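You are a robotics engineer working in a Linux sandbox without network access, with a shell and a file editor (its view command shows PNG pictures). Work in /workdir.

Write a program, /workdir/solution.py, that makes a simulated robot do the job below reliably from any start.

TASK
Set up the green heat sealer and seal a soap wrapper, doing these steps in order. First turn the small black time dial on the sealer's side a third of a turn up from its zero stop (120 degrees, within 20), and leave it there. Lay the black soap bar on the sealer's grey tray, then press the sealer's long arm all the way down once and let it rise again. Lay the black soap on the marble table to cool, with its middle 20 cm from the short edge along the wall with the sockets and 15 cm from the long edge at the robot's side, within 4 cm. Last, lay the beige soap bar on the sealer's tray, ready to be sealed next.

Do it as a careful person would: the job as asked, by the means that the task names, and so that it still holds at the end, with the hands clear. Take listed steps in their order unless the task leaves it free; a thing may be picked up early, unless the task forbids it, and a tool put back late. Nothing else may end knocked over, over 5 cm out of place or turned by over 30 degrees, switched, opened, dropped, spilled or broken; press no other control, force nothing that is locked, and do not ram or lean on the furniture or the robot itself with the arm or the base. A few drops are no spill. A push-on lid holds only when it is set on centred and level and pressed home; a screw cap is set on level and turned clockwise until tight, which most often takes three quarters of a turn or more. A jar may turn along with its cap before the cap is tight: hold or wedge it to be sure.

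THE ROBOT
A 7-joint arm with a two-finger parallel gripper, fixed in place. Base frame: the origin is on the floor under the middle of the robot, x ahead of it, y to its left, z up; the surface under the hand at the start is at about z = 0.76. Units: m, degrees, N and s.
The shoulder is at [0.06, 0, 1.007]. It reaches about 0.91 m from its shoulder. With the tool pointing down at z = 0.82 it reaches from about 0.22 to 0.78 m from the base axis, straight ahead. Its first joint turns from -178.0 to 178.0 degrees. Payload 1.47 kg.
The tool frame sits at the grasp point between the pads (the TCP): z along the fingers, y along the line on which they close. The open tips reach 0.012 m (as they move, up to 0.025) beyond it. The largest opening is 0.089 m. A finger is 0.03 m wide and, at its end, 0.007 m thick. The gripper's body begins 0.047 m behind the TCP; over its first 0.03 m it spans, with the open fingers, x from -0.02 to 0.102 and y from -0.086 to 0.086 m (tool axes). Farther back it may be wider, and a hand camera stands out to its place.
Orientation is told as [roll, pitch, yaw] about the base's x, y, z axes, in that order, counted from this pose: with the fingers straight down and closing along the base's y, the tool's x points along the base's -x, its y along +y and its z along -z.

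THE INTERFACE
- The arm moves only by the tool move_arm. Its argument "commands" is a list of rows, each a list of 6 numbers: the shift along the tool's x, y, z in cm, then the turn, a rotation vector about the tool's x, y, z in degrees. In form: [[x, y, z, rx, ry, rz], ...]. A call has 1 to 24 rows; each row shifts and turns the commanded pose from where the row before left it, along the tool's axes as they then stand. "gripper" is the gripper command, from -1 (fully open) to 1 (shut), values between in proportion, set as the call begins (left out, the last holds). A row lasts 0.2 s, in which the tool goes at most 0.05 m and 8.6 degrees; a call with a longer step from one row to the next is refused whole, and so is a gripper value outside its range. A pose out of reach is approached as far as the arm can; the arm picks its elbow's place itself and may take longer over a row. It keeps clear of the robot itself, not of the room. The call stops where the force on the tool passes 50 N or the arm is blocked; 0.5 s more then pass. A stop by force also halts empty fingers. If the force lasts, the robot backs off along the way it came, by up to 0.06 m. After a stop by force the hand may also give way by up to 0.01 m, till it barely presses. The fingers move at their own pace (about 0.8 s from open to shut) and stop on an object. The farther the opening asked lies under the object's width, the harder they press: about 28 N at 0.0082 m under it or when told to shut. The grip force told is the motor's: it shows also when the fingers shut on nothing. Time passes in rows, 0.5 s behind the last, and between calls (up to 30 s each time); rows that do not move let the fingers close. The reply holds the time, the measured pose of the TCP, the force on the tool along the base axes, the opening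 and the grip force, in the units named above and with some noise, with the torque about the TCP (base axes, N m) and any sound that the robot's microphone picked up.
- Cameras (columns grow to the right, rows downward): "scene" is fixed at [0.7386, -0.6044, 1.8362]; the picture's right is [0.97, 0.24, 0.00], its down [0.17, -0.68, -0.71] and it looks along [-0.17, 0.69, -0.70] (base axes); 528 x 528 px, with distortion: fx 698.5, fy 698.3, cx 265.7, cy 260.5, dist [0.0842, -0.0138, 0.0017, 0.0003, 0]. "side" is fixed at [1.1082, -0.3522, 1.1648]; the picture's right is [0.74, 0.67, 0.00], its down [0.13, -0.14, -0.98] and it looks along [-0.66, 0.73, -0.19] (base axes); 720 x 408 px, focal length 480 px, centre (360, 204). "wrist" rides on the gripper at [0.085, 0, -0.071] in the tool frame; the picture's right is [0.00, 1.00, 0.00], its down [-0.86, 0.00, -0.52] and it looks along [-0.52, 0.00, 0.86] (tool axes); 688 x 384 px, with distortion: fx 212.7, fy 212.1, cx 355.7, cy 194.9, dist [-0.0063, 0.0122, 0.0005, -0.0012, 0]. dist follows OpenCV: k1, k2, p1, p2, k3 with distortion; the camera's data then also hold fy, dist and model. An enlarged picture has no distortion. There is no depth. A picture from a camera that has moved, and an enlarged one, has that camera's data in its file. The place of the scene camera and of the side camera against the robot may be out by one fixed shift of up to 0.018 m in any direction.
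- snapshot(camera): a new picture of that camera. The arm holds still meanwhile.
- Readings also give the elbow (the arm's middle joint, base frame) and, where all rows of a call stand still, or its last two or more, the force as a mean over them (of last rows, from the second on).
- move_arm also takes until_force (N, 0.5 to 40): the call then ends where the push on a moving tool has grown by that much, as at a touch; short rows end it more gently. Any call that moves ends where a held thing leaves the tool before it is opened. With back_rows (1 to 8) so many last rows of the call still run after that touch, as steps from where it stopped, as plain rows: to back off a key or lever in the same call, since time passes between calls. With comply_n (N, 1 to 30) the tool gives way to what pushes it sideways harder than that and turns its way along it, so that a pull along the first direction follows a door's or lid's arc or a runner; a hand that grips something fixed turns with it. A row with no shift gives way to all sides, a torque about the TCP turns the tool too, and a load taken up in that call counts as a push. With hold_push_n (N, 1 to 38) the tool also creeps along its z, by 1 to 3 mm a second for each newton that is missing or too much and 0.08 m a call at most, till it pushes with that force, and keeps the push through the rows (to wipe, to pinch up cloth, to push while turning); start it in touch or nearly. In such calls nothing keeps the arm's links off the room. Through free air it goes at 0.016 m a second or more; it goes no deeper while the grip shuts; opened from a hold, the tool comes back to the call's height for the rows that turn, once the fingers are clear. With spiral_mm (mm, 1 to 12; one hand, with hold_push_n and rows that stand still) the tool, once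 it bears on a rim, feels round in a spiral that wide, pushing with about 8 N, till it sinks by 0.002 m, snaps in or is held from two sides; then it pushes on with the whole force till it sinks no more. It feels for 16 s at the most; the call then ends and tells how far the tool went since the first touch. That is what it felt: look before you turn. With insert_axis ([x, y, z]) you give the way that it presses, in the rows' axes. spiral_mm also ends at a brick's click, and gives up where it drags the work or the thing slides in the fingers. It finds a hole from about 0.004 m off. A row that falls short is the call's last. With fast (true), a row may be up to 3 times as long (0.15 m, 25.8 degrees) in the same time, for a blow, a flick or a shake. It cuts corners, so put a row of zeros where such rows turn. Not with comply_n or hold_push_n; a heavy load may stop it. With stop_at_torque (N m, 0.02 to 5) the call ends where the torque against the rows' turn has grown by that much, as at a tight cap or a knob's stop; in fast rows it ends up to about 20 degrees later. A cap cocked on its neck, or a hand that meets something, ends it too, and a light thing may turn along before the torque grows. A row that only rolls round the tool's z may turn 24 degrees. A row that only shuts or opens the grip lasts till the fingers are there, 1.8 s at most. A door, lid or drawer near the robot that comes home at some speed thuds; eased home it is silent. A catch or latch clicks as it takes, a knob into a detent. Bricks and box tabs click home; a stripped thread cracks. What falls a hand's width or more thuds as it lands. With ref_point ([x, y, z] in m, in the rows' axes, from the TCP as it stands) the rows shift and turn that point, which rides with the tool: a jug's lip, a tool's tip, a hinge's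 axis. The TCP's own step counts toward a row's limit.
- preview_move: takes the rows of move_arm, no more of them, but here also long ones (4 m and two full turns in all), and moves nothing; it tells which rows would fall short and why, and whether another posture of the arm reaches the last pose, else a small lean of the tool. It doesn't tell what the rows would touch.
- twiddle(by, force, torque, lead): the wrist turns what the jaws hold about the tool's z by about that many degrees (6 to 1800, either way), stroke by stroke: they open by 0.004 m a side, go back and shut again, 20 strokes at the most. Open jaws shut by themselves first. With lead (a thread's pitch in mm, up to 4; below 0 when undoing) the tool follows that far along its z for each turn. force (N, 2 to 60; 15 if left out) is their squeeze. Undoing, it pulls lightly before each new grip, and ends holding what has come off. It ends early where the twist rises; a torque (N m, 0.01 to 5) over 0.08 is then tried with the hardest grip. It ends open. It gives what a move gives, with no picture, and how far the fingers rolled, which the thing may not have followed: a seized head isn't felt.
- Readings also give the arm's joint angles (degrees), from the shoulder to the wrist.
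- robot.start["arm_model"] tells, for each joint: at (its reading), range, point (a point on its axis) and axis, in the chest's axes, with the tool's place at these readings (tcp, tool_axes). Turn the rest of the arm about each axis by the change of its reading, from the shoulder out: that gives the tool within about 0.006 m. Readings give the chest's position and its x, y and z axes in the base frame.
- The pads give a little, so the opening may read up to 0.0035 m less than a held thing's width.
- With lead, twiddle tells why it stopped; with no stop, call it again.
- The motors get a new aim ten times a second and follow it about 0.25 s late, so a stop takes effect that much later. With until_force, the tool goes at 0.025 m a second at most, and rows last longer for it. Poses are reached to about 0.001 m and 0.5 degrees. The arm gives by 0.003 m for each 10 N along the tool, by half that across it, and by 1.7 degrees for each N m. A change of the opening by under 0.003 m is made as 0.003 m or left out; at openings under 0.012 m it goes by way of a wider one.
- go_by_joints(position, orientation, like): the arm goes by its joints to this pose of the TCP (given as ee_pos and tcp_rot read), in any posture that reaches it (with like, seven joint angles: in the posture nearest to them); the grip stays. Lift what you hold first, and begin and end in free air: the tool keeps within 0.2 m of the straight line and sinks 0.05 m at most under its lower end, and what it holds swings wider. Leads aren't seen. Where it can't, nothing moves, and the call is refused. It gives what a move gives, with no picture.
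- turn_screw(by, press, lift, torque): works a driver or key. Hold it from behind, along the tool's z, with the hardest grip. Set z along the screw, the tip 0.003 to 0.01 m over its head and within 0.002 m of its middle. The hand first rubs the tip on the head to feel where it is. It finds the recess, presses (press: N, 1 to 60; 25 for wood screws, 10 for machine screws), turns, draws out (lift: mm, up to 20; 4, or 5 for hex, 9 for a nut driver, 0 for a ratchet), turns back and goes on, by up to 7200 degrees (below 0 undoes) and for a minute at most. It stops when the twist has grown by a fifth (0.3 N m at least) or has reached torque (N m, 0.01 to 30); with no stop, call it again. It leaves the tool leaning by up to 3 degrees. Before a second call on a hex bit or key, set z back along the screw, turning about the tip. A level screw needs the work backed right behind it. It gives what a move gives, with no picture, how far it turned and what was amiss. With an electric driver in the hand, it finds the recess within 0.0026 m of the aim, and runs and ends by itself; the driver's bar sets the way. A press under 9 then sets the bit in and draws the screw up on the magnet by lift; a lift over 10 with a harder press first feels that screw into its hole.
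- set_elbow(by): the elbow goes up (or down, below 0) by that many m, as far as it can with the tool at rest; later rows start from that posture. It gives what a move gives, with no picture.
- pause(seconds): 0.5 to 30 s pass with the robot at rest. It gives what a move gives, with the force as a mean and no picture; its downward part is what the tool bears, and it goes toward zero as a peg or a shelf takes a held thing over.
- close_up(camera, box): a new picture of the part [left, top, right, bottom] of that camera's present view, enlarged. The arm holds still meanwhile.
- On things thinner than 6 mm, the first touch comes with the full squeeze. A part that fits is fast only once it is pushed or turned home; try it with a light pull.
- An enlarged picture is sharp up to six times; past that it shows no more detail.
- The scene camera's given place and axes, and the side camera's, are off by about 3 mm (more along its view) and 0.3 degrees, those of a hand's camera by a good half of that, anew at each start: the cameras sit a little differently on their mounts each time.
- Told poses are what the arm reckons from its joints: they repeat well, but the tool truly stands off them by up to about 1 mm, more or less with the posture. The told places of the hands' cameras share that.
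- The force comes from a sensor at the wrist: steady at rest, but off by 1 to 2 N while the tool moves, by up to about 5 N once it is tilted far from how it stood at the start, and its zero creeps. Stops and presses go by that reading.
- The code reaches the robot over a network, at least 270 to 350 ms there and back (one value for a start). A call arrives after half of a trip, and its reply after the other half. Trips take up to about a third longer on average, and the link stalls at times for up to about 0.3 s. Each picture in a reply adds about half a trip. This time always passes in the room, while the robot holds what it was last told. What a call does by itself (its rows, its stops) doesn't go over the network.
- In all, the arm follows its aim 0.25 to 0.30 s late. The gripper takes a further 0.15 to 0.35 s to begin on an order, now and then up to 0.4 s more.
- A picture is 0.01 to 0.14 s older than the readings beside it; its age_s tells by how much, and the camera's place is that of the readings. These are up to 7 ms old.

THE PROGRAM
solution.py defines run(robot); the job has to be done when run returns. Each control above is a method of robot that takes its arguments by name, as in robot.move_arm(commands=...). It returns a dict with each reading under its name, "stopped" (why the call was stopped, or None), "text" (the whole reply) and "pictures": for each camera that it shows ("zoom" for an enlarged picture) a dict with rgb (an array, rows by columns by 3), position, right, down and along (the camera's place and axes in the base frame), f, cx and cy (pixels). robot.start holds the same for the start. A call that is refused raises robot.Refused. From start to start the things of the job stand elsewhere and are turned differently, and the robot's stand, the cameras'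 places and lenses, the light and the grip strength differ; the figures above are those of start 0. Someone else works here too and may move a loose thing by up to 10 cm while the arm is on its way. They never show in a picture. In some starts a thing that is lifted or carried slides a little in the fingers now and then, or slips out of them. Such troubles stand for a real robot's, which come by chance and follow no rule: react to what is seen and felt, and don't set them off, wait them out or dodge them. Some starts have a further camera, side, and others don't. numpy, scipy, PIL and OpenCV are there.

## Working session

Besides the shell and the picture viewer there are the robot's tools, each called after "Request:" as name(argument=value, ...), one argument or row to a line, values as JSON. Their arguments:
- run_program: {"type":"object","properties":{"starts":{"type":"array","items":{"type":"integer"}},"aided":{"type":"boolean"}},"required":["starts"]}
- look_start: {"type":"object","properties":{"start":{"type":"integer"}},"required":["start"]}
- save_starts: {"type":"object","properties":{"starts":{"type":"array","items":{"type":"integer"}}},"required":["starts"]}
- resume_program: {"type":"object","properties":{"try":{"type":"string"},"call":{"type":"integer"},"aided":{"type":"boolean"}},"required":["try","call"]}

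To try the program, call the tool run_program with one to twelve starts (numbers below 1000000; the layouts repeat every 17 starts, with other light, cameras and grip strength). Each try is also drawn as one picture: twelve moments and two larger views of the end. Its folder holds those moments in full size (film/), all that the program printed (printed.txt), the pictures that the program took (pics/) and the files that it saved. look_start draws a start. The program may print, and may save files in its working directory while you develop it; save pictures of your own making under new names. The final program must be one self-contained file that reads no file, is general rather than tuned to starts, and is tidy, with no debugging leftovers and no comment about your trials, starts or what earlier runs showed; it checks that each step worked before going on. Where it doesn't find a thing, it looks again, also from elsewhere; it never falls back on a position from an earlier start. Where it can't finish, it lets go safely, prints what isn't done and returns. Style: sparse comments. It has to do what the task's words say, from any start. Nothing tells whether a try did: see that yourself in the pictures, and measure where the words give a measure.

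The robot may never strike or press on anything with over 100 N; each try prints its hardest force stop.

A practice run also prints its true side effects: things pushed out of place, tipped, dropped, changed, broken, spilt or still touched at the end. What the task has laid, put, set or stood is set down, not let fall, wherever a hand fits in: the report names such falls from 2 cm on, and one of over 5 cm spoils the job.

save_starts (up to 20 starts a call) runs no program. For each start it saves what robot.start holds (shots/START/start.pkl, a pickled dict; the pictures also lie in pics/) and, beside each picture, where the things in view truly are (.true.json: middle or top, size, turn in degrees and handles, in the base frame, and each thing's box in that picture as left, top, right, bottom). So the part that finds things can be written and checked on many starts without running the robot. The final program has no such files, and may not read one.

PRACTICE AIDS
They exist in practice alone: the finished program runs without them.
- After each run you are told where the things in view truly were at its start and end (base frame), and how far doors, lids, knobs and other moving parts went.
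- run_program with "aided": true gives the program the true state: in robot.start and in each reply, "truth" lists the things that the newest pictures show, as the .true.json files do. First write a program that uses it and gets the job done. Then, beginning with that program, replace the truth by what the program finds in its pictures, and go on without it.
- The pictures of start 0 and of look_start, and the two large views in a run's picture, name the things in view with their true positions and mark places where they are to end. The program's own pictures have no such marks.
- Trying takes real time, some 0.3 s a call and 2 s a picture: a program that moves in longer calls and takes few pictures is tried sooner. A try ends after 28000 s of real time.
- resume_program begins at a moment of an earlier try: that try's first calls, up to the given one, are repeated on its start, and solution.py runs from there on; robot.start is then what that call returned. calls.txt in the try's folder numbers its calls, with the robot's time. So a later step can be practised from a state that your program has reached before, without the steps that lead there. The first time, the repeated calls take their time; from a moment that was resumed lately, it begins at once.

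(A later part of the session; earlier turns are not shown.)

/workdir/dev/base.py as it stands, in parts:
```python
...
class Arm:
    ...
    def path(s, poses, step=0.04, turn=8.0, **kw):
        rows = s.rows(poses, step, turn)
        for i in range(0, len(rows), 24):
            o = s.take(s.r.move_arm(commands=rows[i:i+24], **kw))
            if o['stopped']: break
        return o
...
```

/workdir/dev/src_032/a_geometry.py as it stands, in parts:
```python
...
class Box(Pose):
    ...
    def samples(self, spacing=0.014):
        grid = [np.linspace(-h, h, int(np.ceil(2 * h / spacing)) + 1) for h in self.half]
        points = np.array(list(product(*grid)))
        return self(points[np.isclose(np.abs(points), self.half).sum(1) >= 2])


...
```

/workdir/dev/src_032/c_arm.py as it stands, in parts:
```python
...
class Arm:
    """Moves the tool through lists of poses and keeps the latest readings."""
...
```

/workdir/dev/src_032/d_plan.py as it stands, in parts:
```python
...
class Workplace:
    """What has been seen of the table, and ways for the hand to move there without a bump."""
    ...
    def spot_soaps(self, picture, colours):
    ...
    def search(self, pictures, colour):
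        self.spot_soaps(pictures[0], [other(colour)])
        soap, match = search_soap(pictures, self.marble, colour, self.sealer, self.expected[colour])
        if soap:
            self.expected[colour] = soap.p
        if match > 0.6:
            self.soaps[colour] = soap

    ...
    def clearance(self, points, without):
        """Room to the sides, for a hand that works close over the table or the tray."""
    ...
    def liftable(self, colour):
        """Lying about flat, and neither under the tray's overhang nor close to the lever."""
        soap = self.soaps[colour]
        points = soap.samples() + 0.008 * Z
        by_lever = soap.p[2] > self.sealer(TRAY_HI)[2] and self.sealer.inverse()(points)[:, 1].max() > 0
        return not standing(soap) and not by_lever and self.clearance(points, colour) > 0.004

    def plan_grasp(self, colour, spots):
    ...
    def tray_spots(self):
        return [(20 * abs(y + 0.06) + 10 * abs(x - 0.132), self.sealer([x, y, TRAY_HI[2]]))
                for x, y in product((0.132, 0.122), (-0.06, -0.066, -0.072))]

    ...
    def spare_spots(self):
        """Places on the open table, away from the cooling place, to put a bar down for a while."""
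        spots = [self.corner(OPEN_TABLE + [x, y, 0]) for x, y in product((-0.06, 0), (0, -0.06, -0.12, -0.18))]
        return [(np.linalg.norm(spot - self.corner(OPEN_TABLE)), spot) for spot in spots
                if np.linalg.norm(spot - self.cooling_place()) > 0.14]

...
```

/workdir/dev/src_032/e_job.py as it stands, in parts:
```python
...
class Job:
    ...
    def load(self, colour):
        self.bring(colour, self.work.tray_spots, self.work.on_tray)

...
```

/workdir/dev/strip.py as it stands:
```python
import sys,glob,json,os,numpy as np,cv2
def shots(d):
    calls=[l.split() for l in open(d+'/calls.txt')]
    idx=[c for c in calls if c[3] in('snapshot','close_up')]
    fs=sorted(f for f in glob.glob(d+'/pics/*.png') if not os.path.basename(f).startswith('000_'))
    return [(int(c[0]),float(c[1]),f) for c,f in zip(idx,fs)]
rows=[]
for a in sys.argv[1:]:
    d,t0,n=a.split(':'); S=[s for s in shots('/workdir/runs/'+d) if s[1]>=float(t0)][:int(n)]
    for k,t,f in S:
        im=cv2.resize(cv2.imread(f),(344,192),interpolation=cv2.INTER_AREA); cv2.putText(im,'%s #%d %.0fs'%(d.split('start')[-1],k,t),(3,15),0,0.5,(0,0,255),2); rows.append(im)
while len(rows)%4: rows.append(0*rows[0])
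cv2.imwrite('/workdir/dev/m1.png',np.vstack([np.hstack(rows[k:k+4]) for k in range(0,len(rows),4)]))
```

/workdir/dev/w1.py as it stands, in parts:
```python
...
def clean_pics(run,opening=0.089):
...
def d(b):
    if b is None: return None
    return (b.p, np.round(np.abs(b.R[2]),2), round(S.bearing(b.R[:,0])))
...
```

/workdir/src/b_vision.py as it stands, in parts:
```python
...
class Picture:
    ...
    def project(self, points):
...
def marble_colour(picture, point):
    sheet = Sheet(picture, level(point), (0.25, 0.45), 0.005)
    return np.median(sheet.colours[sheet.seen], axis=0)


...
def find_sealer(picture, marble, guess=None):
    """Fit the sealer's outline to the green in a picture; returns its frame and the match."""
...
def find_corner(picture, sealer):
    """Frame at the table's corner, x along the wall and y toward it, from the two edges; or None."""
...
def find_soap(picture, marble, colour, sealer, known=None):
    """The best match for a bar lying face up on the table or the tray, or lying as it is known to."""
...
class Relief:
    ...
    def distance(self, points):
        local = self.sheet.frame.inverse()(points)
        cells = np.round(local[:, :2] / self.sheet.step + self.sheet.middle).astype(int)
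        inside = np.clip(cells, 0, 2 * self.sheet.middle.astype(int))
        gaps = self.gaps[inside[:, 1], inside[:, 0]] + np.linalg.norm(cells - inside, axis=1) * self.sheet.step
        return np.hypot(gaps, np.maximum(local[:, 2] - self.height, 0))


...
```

Request:
run_program(
  starts=[6400,6401,6402,6403,6404,6405,6406,6407,6408,6409,6410,6411],
)

```text
start 6400: the program ran to its end; ended at 263 s after 124 calls; force stops 0; side effects: none; picture: runs/032_start6400/film.png
truly, at the start (base frame, m): sealer time dial middle [0.67, 0.242, 0.79], turned to 0.0 degrees (shut 0.0, open 240.0); soap bar middle [0.396, 0.109, 0.772], turned 159.0 degrees; sealer tray top [0.805, 0.221, 0.818], turned 0.0 degrees; sealer arm middle [0.793, 0.29, 0.912], turned to 22.0 degrees (shut 22.0, open 0.0); marble table top [0.85, -0.565, 0.76], turned -90.0 degrees; soap bar middle [0.459, -0.089, 0.772], turned -83.0 degrees
truly, at the end (base frame, m): sealer time dial middle [0.67, 0.242, 0.79], turned to 119.6 degrees (shut 0.0, open 240.0); soap bar middle [0.422, 0.202, 0.772], turned 105.0 degrees; sealer tray top [0.805, 0.221, 0.818], turned 0.0 degrees; sealer arm middle [0.793, 0.29, 0.912], turned to 22.0 degrees (shut 22.0, open 0.0); marble table top [0.85, -0.565, 0.76], turned -90.0 degrees; soap bar middle [0.802, 0.195, 0.83], turned 30.0 degrees; heat sealer plug middle [0.565, 0.408, 0.93], turned 0.0 degrees; zip pouch middle [0.765, 0.025, 0.776], turned -86.0 degrees; heat sealer middle [0.775, 0.212, 0.81], turned 0.0 degrees; heat sealer cord middle [0.573, 0.372, 0.804]
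truly, parts that move: sealer time dial turns from 0 (shut) to 240 (open) degrees: 0 at the start, 0 to 119.6 on the way, 119.6 at the end; sealer arm turns from 22 (shut) to 0 (open) degrees: 22 at the start, -0 to 22 on the way, 22 at the end; parcel scale tare button slides from 0 (shut) to 2 (open) mm: -0 at the start, -0 to -0 on the way, -0 at the end; printer power key slides from 0 (shut) to 2 (open) mm: -0 at the start, -0 to -0 on the way, -0 at the end; printer lid turns from 0 (shut) to 100 (open) degrees: -0 at the start, -0 to -0 on the way, -0 at the end
Done: the dial is set, the black soap is sealed and cooling, the beige soap is on the tray.

start 6401: the program ran to its end; ended at 452 s after 207 calls; force stops 0; side effects: none; picture: runs/032_start6401/film.png
truly, at the start (base frame, m): sealer time dial middle [0.62, 0.292, 0.79], turned to 0.0 degrees (shut 0.0, open 240.0); soap bar middle [0.453, 0.036, 0.772], turned 156.0 degrees; sealer tray top [0.755, 0.271, 0.818], turned 0.0 degrees; sealer arm middle [0.743, 0.34, 0.912], turned to 22.0 degrees (shut 22.0, open 0.0); marble table top [0.8, -0.515, 0.76], turned -90.0 degrees; soap bar middle [0.33, 0.132, 0.772], turned 62.0 degrees
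truly, at the end (base frame, m): sealer time dial middle [0.62, 0.292, 0.79], turned to 120.9 degrees (shut 0.0, open 240.0); soap bar middle [0.51, 0.191, 0.772], turned 133.0 degrees; sealer tray top [0.755, 0.271, 0.818], turned 0.0 degrees; sealer arm middle [0.743, 0.34, 0.912], turned to 22.0 degrees (shut 22.0, open 0.0); soap bar middle [0.33, 0.132, 0.772], turned 62.0 degrees; heat sealer plug middle [0.515, 0.458, 0.93], turned 0.0 degrees; heat sealer cord middle [0.523, 0.422, 0.804]; zip pouch middle [0.715, 0.075, 0.776], turned -86.0 degrees; heat sealer middle [0.725, 0.262, 0.81], turned 0.0 degrees; zip pouch middle [0.6, -0.08, 0.776], turned -8.0 degrees
truly, parts that move: sealer time dial turns from 0 (shut) to 240 (open) degrees: 0 at the start, 0 to 120.9 on the way, 120.9 at the end; sealer arm turns from 22 (shut) to 0 (open) degrees: 22 at the start, 22 to 22 on the way, 22 at the end; parcel scale tare button slides from 0 (shut) to 2 (open) mm: -0 at the start, -0 to -0 on the way, -0 at the end
Stopped: the black soap doesn't get to its place. Not done: lay the black soap on the tray; press the sealer's arm; lay the black soap out to cool; lay the beige soap on the tray; check that both soaps are in place.

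start 6402: the program ran to its end; ended at 220 s after 105 calls; force stops 0; side effects: none; picture: runs/032_start6402/film.png
truly, at the start (base frame, m): sealer time dial middle [0.62, 0.192, 0.79], turned to 0.0 degrees (shut 0.0, open 240.0); soap bar middle [0.414, -0.138, 0.772], turned -117.0 degrees; sealer tray top [0.755, 0.171, 0.818], turned 0.0 degrees; sealer arm middle [0.743, 0.24, 0.912], turned to 22.0 degrees (shut 22.0, open 0.0); marble table top [0.8, -0.615, 0.76], turned -90.0 degrees; soap bar middle [0.316, 0.008, 0.772], turned 122.0 degrees
truly, at the end (base frame, m): sealer time dial middle [0.62, 0.192, 0.79], turned to 118.8 degrees (shut 0.0, open 240.0); soap bar middle [0.362, 0.149, 0.772], turned -75.0 degrees; sealer tray top [0.755, 0.171, 0.818], turned 0.0 degrees; sealer arm middle [0.743, 0.24, 0.912], turned to 22.0 degrees (shut 22.0, open 0.0); marble table top [0.8, -0.615, 0.76], turned -90.0 degrees; soap bar middle [0.744, 0.139, 0.83], turned 90.0 degrees; heat sealer plug middle [0.515, 0.358, 0.93], turned 0.0 degrees; zip pouch middle [0.715, -0.025, 0.776], turned -86.0 degrees; heat sealer middle [0.725, 0.162, 0.81], turned 0.0 degrees; heat sealer cord middle [0.523, 0.322, 0.804]
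truly, parts that move: sealer time dial turns from 0 (shut) to 240 (open) degrees: 0 at the start, 0 to 119.1 on the way, 118.8 at the end; sealer arm turns from 22 (shut) to 0 (open) degrees: 22 at the start, -0 to 22 on the way, 22 at the end; parcel scale tare button slides from 0 (shut) to 2 (open) mm: -0 at the start, -0 to -0 on the way, -0 at the end
Done: the dial is set, the black soap is sealed and cooling, the beige soap is on the tray.

start 6403: the program ran to its end; ended at 349 s after 169 calls; force stops 0; side effects: none; picture: runs/032_start6403/film.png
truly, at the start (base frame, m): sealer time dial middle [0.67, 0.242, 0.79], turned to 0.0 degrees (shut 0.0, open 240.0); soap bar middle [0.549, 0.014, 0.772], turned 1.0 degrees; sealer tray top [0.805, 0.221, 0.818], turned 0.0 degrees; sealer arm middle [0.793, 0.29, 0.912], turned to 22.0 degrees (shut 22.0, open 0.0); marble table top [0.85, -0.565, 0.76], turned -90.0 degrees; soap bar middle [0.552, 0.193, 0.772], turned 72.0 degrees
truly, at the end (base frame, m): sealer time dial middle [0.681, 0.235, 0.79], turned to 118.7 degrees (shut 0.0, open 240.0); soap bar middle [0.424, 0.196, 0.772], turned -75.0 degrees; sealer tray top [0.817, 0.223, 0.818], turned 4.0 degrees; sealer arm middle [0.801, 0.291, 0.912], turned to 22.0 degrees (shut 22.0, open 0.0); marble table top [0.85, -0.565, 0.76], turned -90.0 degrees; soap bar middle [0.817, 0.186, 0.83], turned 30.0 degrees; heat sealer plug middle [0.565, 0.408, 0.93], turned 0.0 degrees; zip pouch middle [0.765, 0.022, 0.767]; heat sealer middle [0.788, 0.212, 0.81], turned 4.0 degrees; heat sealer cord middle [0.576, 0.362, 0.804]
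truly, parts that move: sealer time dial turns from 0 (shut) to 240 (open) degrees: 0 at the start, 0 to 118.7 on the way, 118.7 at the end; sealer arm turns from 22 (shut) to 0 (open) degrees: 22 at the start, -0 to 22 on the way, 22 at the end; parcel scale tare button slides from 0 (shut) to 2 (open) mm: -0 at the start, -0 to -0 on the way, -0 at the end; printer power key slides from 0 (shut) to 2 (open) mm: -0 at the start, -0 to -0 on the way, -0 at the end; printer lid turns from 0 (shut) to 100 (open) degrees: -0 at the start, -0 to -0 on the way, -0 at the end
Done: the dial is set, the black soap is sealed and cooling, the beige soap is on the tray.

start 6404: the program ran to its end; ended at 245 s after 117 calls; force stops 0; side effects: none; picture: runs/032_start6404/film.png
truly, at the start (base frame, m): sealer time dial middle [0.62, 0.242, 0.79], turned to 0.0 degrees (shut 0.0, open 240.0); soap bar middle [0.276, 0.052, 0.772], turned -170.0 degrees; sealer tray top [0.755, 0.221, 0.818], turned 0.0 degrees; sealer arm middle [0.743, 0.29, 0.912], turned to 22.0 degrees (shut 22.0, open 0.0); marble table top [0.8, -0.565, 0.76], turned -90.0 degrees; soap bar middle [0.472, 0.043, 0.772], turned 2.0 degrees; heat sealer plug middle [0.515, 0.408, 0.93], turned 0.0 degrees
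truly, at the end (base frame, m): sealer time dial middle [0.62, 0.242, 0.79], turned to 122.5 degrees (shut 0.0, open 240.0); soap bar middle [0.366, 0.193, 0.772], turned 105.0 degrees; sealer tray top [0.755, 0.221, 0.818], turned 0.0 degrees; sealer arm middle [0.743, 0.29, 0.912], turned to 22.0 degrees (shut 22.0, open 0.0); marble table top [0.8, -0.565, 0.76], turned -90.0 degrees; soap bar middle [0.751, 0.186, 0.83], turned 30.0 degrees; heat sealer plug middle [0.515, 0.408, 0.93], turned 0.0 degrees; zip pouch middle [0.715, 0.025, 0.776], turned -86.0 degrees; heat sealer middle [0.725, 0.212, 0.81], turned 0.0 degrees; heat sealer cord middle [0.523, 0.372, 0.804]
truly, parts that move: sealer time dial turns from 0 (shut) to 240 (open) degrees: 0 at the start, 0 to 122.5 on the way, 122.5 at the end; sealer arm turns from 22 (shut) to 0 (open) degrees: 22 at the start, -0 to 22 on the way, 22 at the end; parcel scale tare button slides from 0 (shut) to 2 (open) mm: -0 at the start, -0 to -0 on the way, -0 at the end; printer power key slides from 0 (shut) to 2 (open) mm: -0 at the start, -0 to -0 on the way, -0 at the end; printer lid turns from 0 (shut) to 100 (open) degrees: -0 at the start, -0 to -0 on the way, -0 at the end
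Done: the dial is set, the black soap is sealed and cooling, the beige soap is on the tray.

start 6405: the program ran to its end; ended at 373 s after 185 calls; force stops 0; side effects: none; picture: runs/032_start6405/film.png
truly, at the start (base frame, m): sealer time dial middle [0.62, 0.342, 0.79], turned to 0.0 degrees (shut 0.0, open 240.0); soap bar middle [0.552, 0.15, 0.772], turned -177.0 degrees; sealer tray top [0.755, 0.321, 0.818], turned 0.0 degrees; sealer arm middle [0.743, 0.39, 0.912], turned to 22.0 degrees (shut 22.0, open 0.0); soap bar middle [0.455, 0.355, 0.772], turned -98.0 degrees
truly, at the end (base frame, m): sealer time dial middle [0.62, 0.342, 0.79], turned to 120.6 degrees (shut 0.0, open 240.0); soap bar middle [0.368, 0.299, 0.772], turned -60.0 degrees; sealer tray top [0.755, 0.321, 0.818], turned 0.0 degrees; sealer arm middle [0.743, 0.39, 0.912], turned to 22.0 degrees (shut 22.0, open 0.0); marble table top [0.8, -0.465, 0.76], turned -90.0 degrees; soap bar middle [0.752, 0.284, 0.83], turned -150.0 degrees; heat sealer plug middle [0.515, 0.508, 0.93], turned 0.0 degrees; zip pouch middle [0.715, 0.125, 0.776], turned -86.0 degrees; heat sealer middle [0.725, 0.312, 0.81], turned 0.0 degrees; heat sealer cord middle [0.523, 0.472, 0.804]
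truly, parts that move: sealer time dial turns from 0 (shut) to 240 (open) degrees: 0 at the start, 0 to 120.6 on the way, 120.6 at the end; sealer arm turns from 22 (shut) to 0 (open) degrees: 22 at the start, -0 to 22 on the way, 22 at the end; parcel scale tare button slides from 0 (shut) to 2 (open) mm: -0 at the start, -0 to -0 on the way, -0 at the end; printer power key slides from 0 (shut) to 2 (open) mm: -0 at the start, -0 to -0 on the way, -0 at the end; printer lid turns from 0 (shut) to 100 (open) degrees: -0 at the start, -0 to -0 on the way, -0 at the end
Done: the dial is set, the black soap is sealed and cooling, the beige soap is on the tray.

start 6406: the program ran to its end; ended at 236 s after 110 calls; force stops 0; side effects: none; picture: runs/032_start6406/film.png
truly, at the start (base frame, m): sealer time dial middle [0.62, 0.342, 0.79], turned to 0.0 degrees (shut 0.0, open 240.0); soap bar middle [0.483, 0.036, 0.772], turned -97.0 degrees; sealer tray top [0.755, 0.321, 0.818], turned 0.0 degrees; sealer arm middle [0.743, 0.39, 0.912], turned to 22.0 degrees (shut 22.0, open 0.0); soap bar middle [0.551, 0.135, 0.772], turned -21.0 degrees
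truly, at the end (base frame, m): sealer time dial middle [0.62, 0.342, 0.79], turned to 120.2 degrees (shut 0.0, open 240.0); soap bar middle [0.365, 0.296, 0.772], turned -60.0 degrees; sealer tray top [0.755, 0.321, 0.818], turned 0.0 degrees; sealer arm middle [0.743, 0.39, 0.912], turned to 22.0 degrees (shut 22.0, open 0.0); marble table top [0.8, -0.465, 0.76], turned -90.0 degrees; soap bar middle [0.75, 0.283, 0.83], turned 30.0 degrees; heat sealer plug middle [0.515, 0.508, 0.93], turned 0.0 degrees; zip pouch middle [0.715, 0.125, 0.776], turned -86.0 degrees; heat sealer middle [0.725, 0.312, 0.81], turned 0.0 degrees; heat sealer cord middle [0.523, 0.472, 0.804]
truly, parts that move: sealer time dial turns from 0 (shut) to 240 (open) degrees: 0 at the start, 0 to 120.2 on the way, 120.2 at the end; sealer arm turns from 22 (shut) to 0 (open) degrees: 22 at the start, -0 to 22 on the way, 22 at the end; parcel scale tare button slides from 0 (shut) to 2 (open) mm: -0 at the start, -0 to -0 on the way, -0 at the end; printer power key slides from 0 (shut) to 2 (open) mm: -0 at the start, -0 to -0 on the way, -0 at the end; printer lid turns from 0 (shut) to 100 (open) degrees: -0 at the start, -0 to -0 on the way, -0 at the end
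Done: the dial is set, the black soap is sealed and cooling, the beige soap is on the tray.

start 6407: the program ran to its end; ended at 252 s after 120 calls; force stops 0; side effects: none; picture: runs/032_start6407/film.png
truly, at the start (base frame, m): sealer time dial middle [0.62, 0.292, 0.79], turned to 0.0 degrees (shut 0.0, open 240.0); soap bar middle [0.429, -0.101, 0.772], turned 90.0 degrees; sealer tray top [0.755, 0.271, 0.818], turned 0.0 degrees; sealer arm middle [0.743, 0.34, 0.912], turned to 22.0 degrees (shut 22.0, open 0.0); soap bar middle [0.463, 0.144, 0.772], turned -81.0 degrees
truly, at the end (base frame, m): sealer time dial middle [0.62, 0.292, 0.79], turned to 121.6 degrees (shut 0.0, open 240.0); soap bar middle [0.37, 0.251, 0.772], turned -60.0 degrees; sealer tray top [0.755, 0.271, 0.818], turned 0.0 degrees; sealer arm middle [0.743, 0.34, 0.912], turned to 22.0 degrees (shut 22.0, open 0.0); marble table top [0.8, -0.515, 0.76], turned -90.0 degrees; soap bar middle [0.754, 0.234, 0.83], turned -150.0 degrees; heat sealer plug middle [0.515, 0.458, 0.93], turned 0.0 degrees; zip pouch middle [0.715, 0.075, 0.776], turned -86.0 degrees; heat sealer middle [0.725, 0.262, 0.81], turned 0.0 degrees; heat sealer cord middle [0.523, 0.422, 0.804]
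truly, parts that move: sealer time dial turns from 0 (shut) to 240 (open) degrees: 0 at the start, 0 to 121.6 on the way, 121.6 at the end; sealer arm turns from 22 (shut) to 0 (open) degrees: 22 at the start, -0 to 22 on the way, 22 at the end; parcel scale tare button slides from 0 (shut) to 2 (open) mm: -0 at the start, -0 to -0 on the way, -0 at the end; printer power key slides from 0 (shut) to 2 (open) mm: -0 at the start, -0 to -0 on the way, -0 at the end; printer lid turns from 0 (shut) to 100 (open) degrees: -0 at the start, -0 to -0 on the way, -0 at the end
Done: the dial is set, the black soap is sealed and cooling, the beige soap is on the tray.

start 6408: the program ran to its end; ended at 247 s after 119 calls; force stops 0; side effects: none; picture: runs/032_start6408/film.png
truly, at the start (base frame, m): sealer time dial middle [0.62, 0.292, 0.79], turned to 0.0 degrees (shut 0.0, open 240.0); soap bar middle [0.405, 0.222, 0.772], turned -63.0 degrees; sealer tray top [0.755, 0.271, 0.818], turned 0.0 degrees; sealer arm middle [0.743, 0.34, 0.912], turned to 22.0 degrees (shut 22.0, open 0.0); marble table top [0.8, -0.515, 0.76], turned -90.0 degrees; soap bar middle [0.334, 0.039, 0.772], turned 77.0 degrees
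truly, at the end (base frame, m): sealer time dial middle [0.62, 0.292, 0.79], turned to 119.7 degrees (shut 0.0, open 240.0); soap bar middle [0.363, 0.254, 0.772], turned -60.0 degrees; sealer tray top [0.755, 0.271, 0.818], turned 0.0 degrees; sealer arm middle [0.743, 0.34, 0.912], turned to 22.0 degrees (shut 22.0, open 0.0); marble table top [0.8, -0.515, 0.76], turned -90.0 degrees; soap bar middle [0.753, 0.231, 0.83], turned -150.0 degrees; heat sealer plug middle [0.515, 0.458, 0.93], turned 0.0 degrees; zip pouch middle [0.715, 0.075, 0.776], turned -86.0 degrees; heat sealer middle [0.725, 0.262, 0.81], turned 0.0 degrees; heat sealer cord middle [0.523, 0.422, 0.804]
truly, parts that move: sealer time dial turns from 0 (shut) to 240 (open) degrees: 0 at the start, 0 to 119.8 on the way, 119.7 at the end; sealer arm turns from 22 (shut) to 0 (open) degrees: 22 at the start, -0 to 22 on the way, 22 at the end; parcel scale tare button slides from 0 (shut) to 2 (open) mm: -0 at the start, -0 to -0 on the way, -0 at the end
Done: the dial is set, the black soap is sealed and cooling, the beige soap is on the tray.

start 6409: the program ran to its end; ended at 218 s after 107 calls; force stops 0; side effects: none; picture: runs/032_start6409/film.png
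truly, at the start (base frame, m): sealer time dial middle [0.62, 0.292, 0.79], turned to 0.0 degrees (shut 0.0, open 240.0); soap bar middle [0.475, 0.087, 0.772], turned 175.0 degrees; sealer tray top [0.755, 0.271, 0.818], turned 0.0 degrees; sealer arm middle [0.743, 0.34, 0.912], turned to 22.0 degrees (shut 22.0, open 0.0); marble table top [0.8, -0.515, 0.76], turned -90.0 degrees; soap bar middle [0.466, 0.238, 0.772], turned 113.0 degrees
truly, at the end (base frame, m): sealer time dial middle [0.62, 0.292, 0.79], turned to 120.3 degrees (shut 0.0, open 240.0); soap bar middle [0.362, 0.249, 0.772], turned 136.0 degrees; sealer tray top [0.755, 0.271, 0.818], turned 0.0 degrees; sealer arm middle [0.743, 0.34, 0.912], turned to 22.0 degrees (shut 22.0, open 0.0); marble table top [0.8, -0.515, 0.76], turned -90.0 degrees; soap bar middle [0.753, 0.242, 0.83], turned 30.0 degrees; heat sealer plug middle [0.515, 0.458, 0.93], turned 0.0 degrees; zip pouch middle [0.715, 0.075, 0.776], turned -86.0 degrees; heat sealer middle [0.725, 0.262, 0.81], turned 0.0 degrees; heat sealer cord middle [0.523, 0.422, 0.804]
truly, parts that move: sealer time dial turns from 0 (shut) to 240 (open) degrees: 0 at the start, 0 to 120.3 on the way, 120.3 at the end; sealer arm turns from 22 (shut) to 0 (open) degrees: 22 at the start, -0 to 22 on the way, 22 at the end; parcel scale tare button slides from 0 (shut) to 2 (open) mm: -0 at the start, -0 to -0 on the way, -0 at the end; printer power key slides from 0 (shut) to 2 (open) mm: -0 at the start, -0 to -0 on the way, -0 at the end; printer lid turns from 0 (shut) to 100 (open) degrees: -0 at the start, -0 to -0 on the way, -0 at the end
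Done: the dial is set, the black soap is sealed and cooling, the beige soap is on the tray.

start 6410: the program ran to its end; ended at 227 s after 107 calls; force stops 0; side effects: none; picture: runs/032_start6410/film.png
truly, at the start (base frame, m): sealer time dial middle [0.62, 0.292, 0.79], turned to 0.0 degrees (shut 0.0, open 240.0); soap bar middle [0.554, 0.074, 0.772], turned -6.0 degrees; sealer tray top [0.755, 0.271, 0.818], turned 0.0 degrees; sealer arm middle [0.743, 0.34, 0.912], turned to 22.0 degrees (shut 22.0, open 0.0); marble table top [0.8, -0.515, 0.76], turned -90.0 degrees; soap bar middle [0.495, 0.24, 0.772], turned -35.0 degrees; heat sealer plug middle [0.515, 0.458, 0.93], turned 0.0 degrees
truly, at the end (base frame, m): sealer time dial middle [0.62, 0.292, 0.79], turned to 121.1 degrees (shut 0.0, open 240.0); soap bar middle [0.367, 0.25, 0.772], turned 120.0 degrees; sealer tray top [0.755, 0.271, 0.818], turned 0.0 degrees; sealer arm middle [0.743, 0.34, 0.912], turned to 22.0 degrees (shut 22.0, open 0.0); marble table top [0.8, -0.515, 0.76], turned -90.0 degrees; soap bar middle [0.752, 0.23, 0.83], turned 30.0 degrees; heat sealer plug middle [0.515, 0.458, 0.93], turned 0.0 degrees; zip pouch middle [0.715, 0.075, 0.776], turned -86.0 degrees; heat sealer middle [0.725, 0.262, 0.81], turned 0.0 degrees; heat sealer cord middle [0.523, 0.422, 0.804]
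truly, parts that move: sealer time dial turns from 0 (shut) to 240 (open) degrees: 0 at the start, 0 to 121.1 on the way, 121.1 at the end; sealer arm turns from 22 (shut) to 0 (open) degrees: 22 at the start, -0 to 22 on the way, 22 at the end; parcel scale tare button slides from 0 (shut) to 2 (open) mm: -0 at the start, -0 to -0 on the way, -0 at the end; printer power key slides from 0 (shut) to 2 (open) mm: -0 at the start, -0 to -0 on the way, -0 at the end; printer lid turns from 0 (shut) to 100 (open) degrees: -0 at the start, -0 to -0 on the way, -0 at the end
Done: the dial is set, the black soap is sealed and cooling, the beige soap is on the tray.

start 6411: the program ran to its end; ended at 264 s after 130 calls; force stops 0; side effects: none; picture: runs/032_start6411/film.png
truly, at the start (base frame, m): sealer time dial middle [0.62, 0.292, 0.79], turned to 0.0 degrees (shut 0.0, open 240.0); soap bar middle [0.317, -0.046, 0.772], turned -158.0 degrees; sealer tray top [0.755, 0.271, 0.818], turned 0.0 degrees; sealer arm middle [0.743, 0.34, 0.912], turned to 22.0 degrees (shut 22.0, open 0.0); marble table top [0.8, -0.515, 0.76], turned -90.0 degrees; soap bar middle [0.426, 0.38, 0.772], turned -138.0 degrees
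truly, at the end (base frame, m): sealer time dial middle [0.62, 0.292, 0.79], turned to 120.0 degrees (shut 0.0, open 240.0); soap bar middle [0.363, 0.255, 0.772], turned -60.0 degrees; sealer tray top [0.755, 0.271, 0.818], turned 0.0 degrees; sealer arm middle [0.743, 0.34, 0.912], turned to 22.0 degrees (shut 22.0, open 0.0); marble table top [0.8, -0.515, 0.76], turned -90.0 degrees; soap bar middle [0.753, 0.23, 0.83], turned -150.0 degrees; heat sealer plug middle [0.515, 0.458, 0.93], turned 0.0 degrees; zip pouch middle [0.715, 0.075, 0.776], turned -86.0 degrees; heat sealer middle [0.725, 0.262, 0.81], turned 0.0 degrees; heat sealer cord middle [0.523, 0.422, 0.804]
truly, parts that move: sealer time dial turns from 0 (shut) to 240 (open) degrees: 0 at the start, 0 to 120 on the way, 120 at the end; sealer arm turns from 22 (shut) to 0 (open) degrees: 22 at the start, -0 to 22 on the way, 22 at the end; parcel scale tare button slides from 0 (shut) to 2 (open) mm: -0 at the start, -0 to -0 on the way, -0 at the end
Done: the dial is set, the black soap is sealed and cooling, the beige soap is on the tray.
```

```bash
cd /workdir && python dev/clean_brief.py 032; python dev/strip.py 032_start6401:60:28; python - <<'E'
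import json,glob,numpy as np,os,sys
sys.path.insert(0,'/workdir/dev')
from w1 import *
for run in ('032_start6401','032_start6403'):
    P=clean_pics('/workdir/runs/'+run); T={int(l.split()[0]):l.split()[1] for l in open('/workdir/runs/'+run+'/calls.txt')}
    print(run,' '.join('#%d/%ss(%.2f,%.2f,%.2f)'%(k,T[k].split('.')[0],*v[2].p) for k,v in P.items()))
E
```

```text
6400 zooms 3 grip(0.46,0.17) SET(0.80,0.19,0.88) grip(0.80,0.18) SET(0.42,0.20,0.82) grip(0.46,-0.08) SET(0.80,0.19,0.88)
6401 zooms 3 
6402 zooms 3 grip(0.41,-0.14) SET(0.74,0.14,0.88) grip(0.74,0.13) SET(0.36,0.14,0.82) grip(0.32,0.00) SET(0.74,0.13,0.88)
6403 zooms 3 grip(0.55,0.01) grip(0.66,0.14) grip(0.65,0.15) SET(0.81,0.18,0.88) grip(0.81,0.18) SET(0.43,0.19,0.82) grip(0.55,0.19) SET(0.81,0.18,0.88)
6404 zooms 3 grip(0.28,-0.02) SET(0.75,0.18,0.88) grip(0.75,0.18) SET(0.37,0.19,0.83) grip(0.47,0.04) SET(0.75,0.18,0.88)
6405 zooms 3 grip(0.55,0.15) SET(0.75,0.28,0.88) grip(0.45,0.35) SET(0.49,0.22,0.82) grip(0.77,0.26) SET(0.37,0.30,0.83) grip(0.49,0.22) grip(0.51,0.23) grip(0.56,0.24) SET(0.75,0.28,0.88)
6406 zooms 3 grip(0.49,0.03) SET(0.75,0.28,0.88) grip(0.75,0.28) SET(0.37,0.29,0.82) grip(0.55,0.14) SET(0.75,0.28,0.88)
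6407 zooms 3 grip(0.46,-0.14) SET(0.75,0.23,0.88) grip(0.75,0.23) SET(0.37,0.25,0.82) grip(0.46,0.14) SET(0.75,0.23,0.88)
6408 zooms 3 grip(0.40,0.22) SET(0.75,0.23,0.88) grip(0.74,0.23) SET(0.36,0.25,0.82) grip(0.35,0.13) SET(0.75,0.23,0.88)
6409 zooms 3 grip(0.47,0.09) SET(0.74,0.23,0.88) grip(0.74,0.24) SET(0.36,0.25,0.82) grip(0.47,0.22) SET(0.74,0.23,0.88)
6410 zooms 3 grip(0.54,0.08) SET(0.74,0.23,0.88) grip(0.75,0.24) SET(0.37,0.25,0.82) grip(0.49,0.25) SET(0.75,0.23,0.88)
6411 zooms 3 grip(0.32,-0.05) grip(0.46,0.04) SET(0.75,0.23,0.88) grip(0.75,0.23) SET(0.36,0.25,0.82) grip(0.42,0.38) SET(0.75,0.23,0.88)
032_start6401 #3/5s(0.47,0.03,1.20) #5/10s(0.60,0.17,1.15) #8/17s(0.62,0.22,0.91) #11/20s(0.62,0.26,0.84) #30/59s(0.62,0.25,0.84) #35/72s(0.46,0.04,0.89) #45/97s(0.40,-0.07,0.98) #47/100s(0.40,0.08,0.98) #56/122s(0.42,-0.03,0.98) #58/125s(0.40,0.12,0.98) #67/145s(0.43,0.00,0.98) #69/148s(0.40,0.15,0.98) #78/169s(0.45,0.03,0.98) #80/171s(0.40,0.18,0.98) #91/198s(0.46,0.06,0.98) #93/201s(0.40,0.21,0.98) #102/222s(0.49,0.08,0.98) #104/224s(0.40,0.22,0.98) #113/245s(0.47,0.04,0.98) #115/248s(0.40,0.19,0.98) #124/269s(0.49,0.08,0.98) #126/272s(0.40,0.23,0.98) #137/299s(0.47,0.04,0.98) #139/301s(0.40,0.19,0.98) #148/322s(0.49,0.08,0.98) #150/325s(0.40,0.22,0.98) #159/346s(0.47,0.04,0.98) #161/348s(0.40,0.19,0.98) #170/370s(0.49,0.08,0.98) #172/372s(0.40,0.23,0.98) #183/401s(0.45,0.04,0.98) #185/403s(0.40,0.19,0.98) #194/424s(0.48,0.07,0.98) #196/427s(0.40,0.22,0.98) #205/448s(0.44,0.05,0.98) #207/451s(0.40,0.20,0.98)
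032_start6403 #3/6s(0.47,0.03,1.20) #5/10s(0.66,0.12,1.15) #8/17s(0.67,0.17,0.91) #11/20s(0.67,0.20,0.84) #30/59s(0.67,0.20,0.84) #35/70s(0.55,0.01,0.88) #37/73s(0.55,0.01,0.82) #40/78s(0.55,0.01,0.78) #48/93s(0.68,0.01,0.98) #50/95s(0.59,0.16,0.98) #59/120s(0.58,0.01,0.98) #61/123s(0.48,0.16,0.98) #63/127s(0.66,0.14,0.88) #65/130s(0.66,0.14,0.82) #68/135s(0.66,0.14,0.78) #76/149s(0.69,0.03,0.98) #78/152s(0.59,0.18,0.98) #87/177s(0.58,0.01,0.98) #89/180s(0.48,0.16,0.98) #91/186s(0.65,0.14,0.89) #93/188s(0.65,0.15,0.82) #96/193s(0.65,0.14,0.79) #100/201s(0.80,0.18,0.88) #102/205s(0.81,0.18,0.88) #109/217s(0.81,0.18,0.95) #111/220s(0.67,0.11,1.15) #127/266s(0.67,0.12,1.15) #129/270s(0.81,0.18,0.95) #131/273s(0.82,0.18,0.88) #134/279s(0.81,0.18,0.85) #138/288s(0.43,0.19,0.82) #145/300s(0.42,0.19,0.89) #149/312s(0.55,0.18,0.89) #151/314s(0.55,0.19,0.82) #154/320s(0.55,0.19,0.79) #158/328s(0.81,0.18,0.88) #165/341s(0.81,0.18,0.95) #167/346s(0.52,0.02,1.18) #169/349s(0.67,0.11,1.15)
```

View /workdir/dev/m1.png

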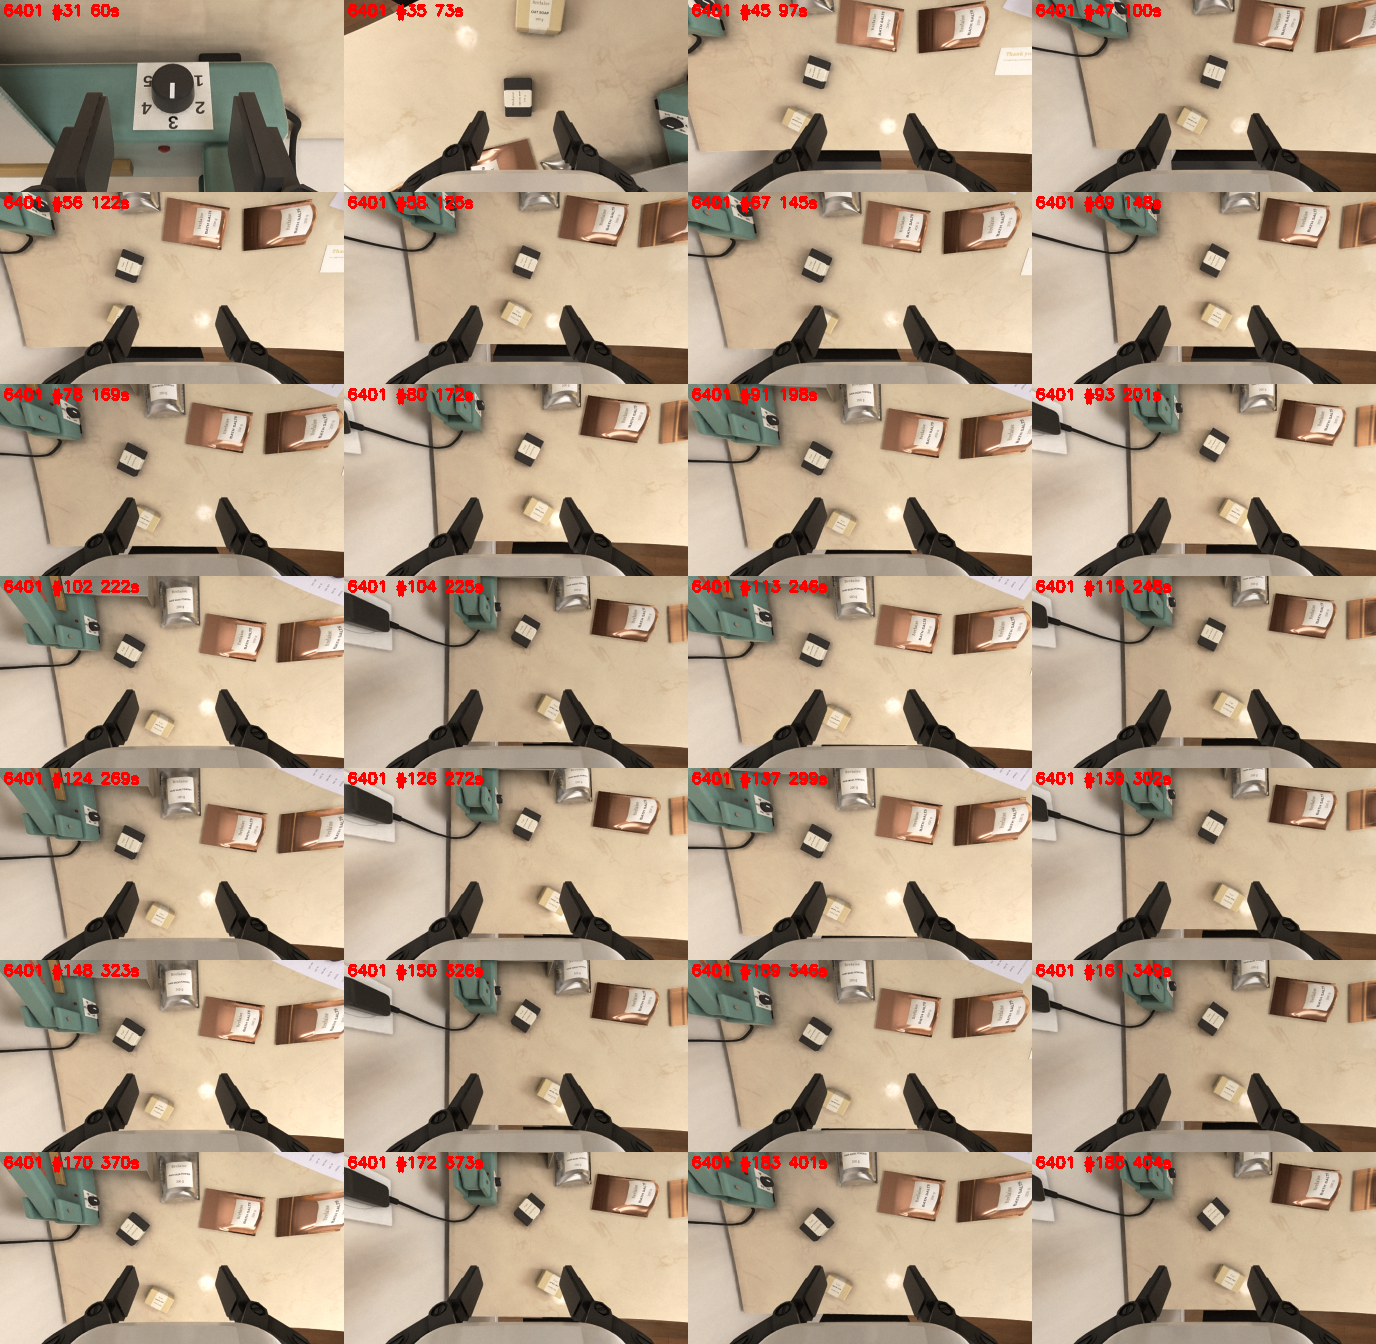

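```bash
cd /workdir && cat dev/t10.py | head -30; cat > dev/x4.py <<'E'
import sys; sys.path.insert(0,'/workdir/dev')
from w1 import *
class R: start=pickle.load(open('/workdir/shots/9/start.pkl','rb'))
P=clean_pics('/workdir/runs/032_start6401'); pic=P[3][0]
arm=S.Arm(R); marble=S.marble_colour(pic,[0.42,0.03,0.76]); sealer,m=S.find_sealer(pic,marble); corner=S.find_corner(pic,sealer)
w=S.Workplace(arm,pic,marble,sealer,corner); print(sealer.p,corner.p,{k:d(v) for k,v in w.soaps.items()})
for k in (5,8,35):
    print(k,[(c,d(s),round(float(m),2)) for c in S.COLOURS for s,m in [S.find_soap(P[k][0],marble,c,w.sealer,w.soaps.get(c))]]); w.spot_soaps(P[k][0],S.COLOURS)
    print('   liftable',w.liftable('black'),w.plan_grasp('black',w.tray_spots()) is not None,w.plan_grasp('black',w.spare_spots()) is not None)
for a,b in ((45,47),(56,58),(67,69)):
    w.soaps.pop('black'); w.search([P[a][0],P[b][0]],'black'); s=w.soaps['black']; print(a,d(s),'clear',w.clearance(s.samples()+0.008*S.Z,'black'),'clutter',w.clutter.distance(s.samples()).min(),w.liftable('black'),w.plan_grasp('black',w.tray_spots()) is not None,w.plan_grasp('black',w.spare_spots()) is not None)
g=w.clutter.gaps; rgb=cv2.remap(np.ascontiguousarray(P[3][1]['rgb'][...,::-1]),pic.project(w.clutter.sheet.points).astype(np.float32),None,cv2.INTER_LINEAR)
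o=rgb.copy(); o[g==0]=(0,0,255); cv2.imwrite('/workdir/dev/m1.png',cv2.resize(np.hstack([rgb,o])[::-1],None,fx=2,fy=2))
E
python dev/x4.py
```

```text
import sys,time,pickle,glob,json
sys.path.insert(0,'/workdir/dev')
from util import shots
exec(''.join(open(f).read() for f in sorted(glob.glob('/workdir/src/[a-d]_*.py'))))
np.set_printoptions(precision=3,suppress=True,linewidth=200)
class Fake: start=pickle.load(open('/workdir/shots/0/start.pkl','rb'))
def world(i):
    c=shots(f'/workdir/runs/005_start{i}')[0]; P=Picture(c,Pose(c['p'],c['R']),c['w']); m=marble_colour(P,[0.42,0.03,0.76])
    s,_=find_sealer(P,m); arm=Arm(Fake); arm.pose=Pose(c['p'],c['R'])
    return Workplace(arm,P,m,s,find_corner(P,s))
def desc(w,p):
    h,t,l=Rotation.from_matrix(p.R@FLIP).as_euler('ZYX',degrees=True); return 'tw%d t%d b%d'%(w.arm.twist(p),-round(t),w.arm.bend(p))
def do(w,col,spots,tag):
    t0=time.time(); g=w.plan_grasp(col,spots); t1=time.time()-t0
    if g is None: print('  ',tag,col,'NO PLAN %.1fs'%t1); return False
    held=g.inverse()@w.soaps[col]; c,pl=w.plan_placing(col,g,held,spots)
    w.arm.pose=Pose(g.p+CARRY_HEIGHT*Z,g.R); shape=np.vstack([hand_shape(g.width),held.samples()]); t0=time.time()
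    r=w.route(pl.shifted(CARRY_HEIGHT*Z),shape,0.018,col); t2=time.time()-t0
    wall=min(WALL_GAP-w.corner.inverse()(p(shape))[:,1].max() for p in r)
    print('  ',tag,col,desc(w,g),'w%.3f o%.3f'%(g.width,g.opening),'cr %.2f'%w.grasp_crowding(col,g),'->',desc(w,pl),(pl@held).p-w.sealer.p,'c %.2f'%c,'n',len(r),'maxz %.3f'%max((p@held).p[2]-0.772 for p in r),'wall %.3f'%wall,'minb %d'%min(w.arm.bend(p) for p in r),'%.1fs %.1fs'%(t1,t2))
    w.soaps[col]=pl@held; return True
if __name__=='__main__':
  for i in range(1,13):
    w=world(i); print(i)
    for col,sp,tag in (('black',w.tray_spots(),'tray'),('black',w.cooling_spots(),'cool'),('beige',w.tray_spots(),'tray')):
        if not do(w,col,sp,tag):
            do(w,col,w.spare_spots(),'spare'); do(w,col,sp,tag)
[0.619 0.299 0.79 ] [0.216 0.444 0.76 ] {'black': (array([0.457, 0.039, 0.772]), array([0., 0., 1.]), 157), 'beige': (array([0.334, 0.134, 0.772]), array([0., 0., 1.]), 62)}
5 [('black', (array([0.459, 0.041, 0.772]), array([0., 0., 1.]), 157), 0.79), ('beige', (array([0.335, 0.135, 0.772]), array([0., 0., 1.]), 62), 0.39)]
   liftable True True True
8 [('black', None, 0.0), ('beige', None, 0.0)]
   liftable True True True
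35 [('black', (array([0.451, 0.036, 0.772]), array([0., 0., 1.]), 155), 0.77), ('beige', (array([0.329, 0.131, 0.772]), array([0., 0., 1.]), 62), 0.51)]
   liftable True True True
45 (array([0.475, 0.069, 0.772]), array([0., 0., 1.]), 162) clear 0.0674066008925438 clutter 0.05940660089254379 True True True
56 (array([0.485, 0.106, 0.772]), array([0., 0., 1.]), 157) clear 0.0737264143228531 clutter 0.06572641432285309 True True True
67 (array([0.495, 0.141, 0.772]), array([0., 0., 1.]), 153) clear 0.0726189319253901 clutter 0.09313350915908813 True True True
```

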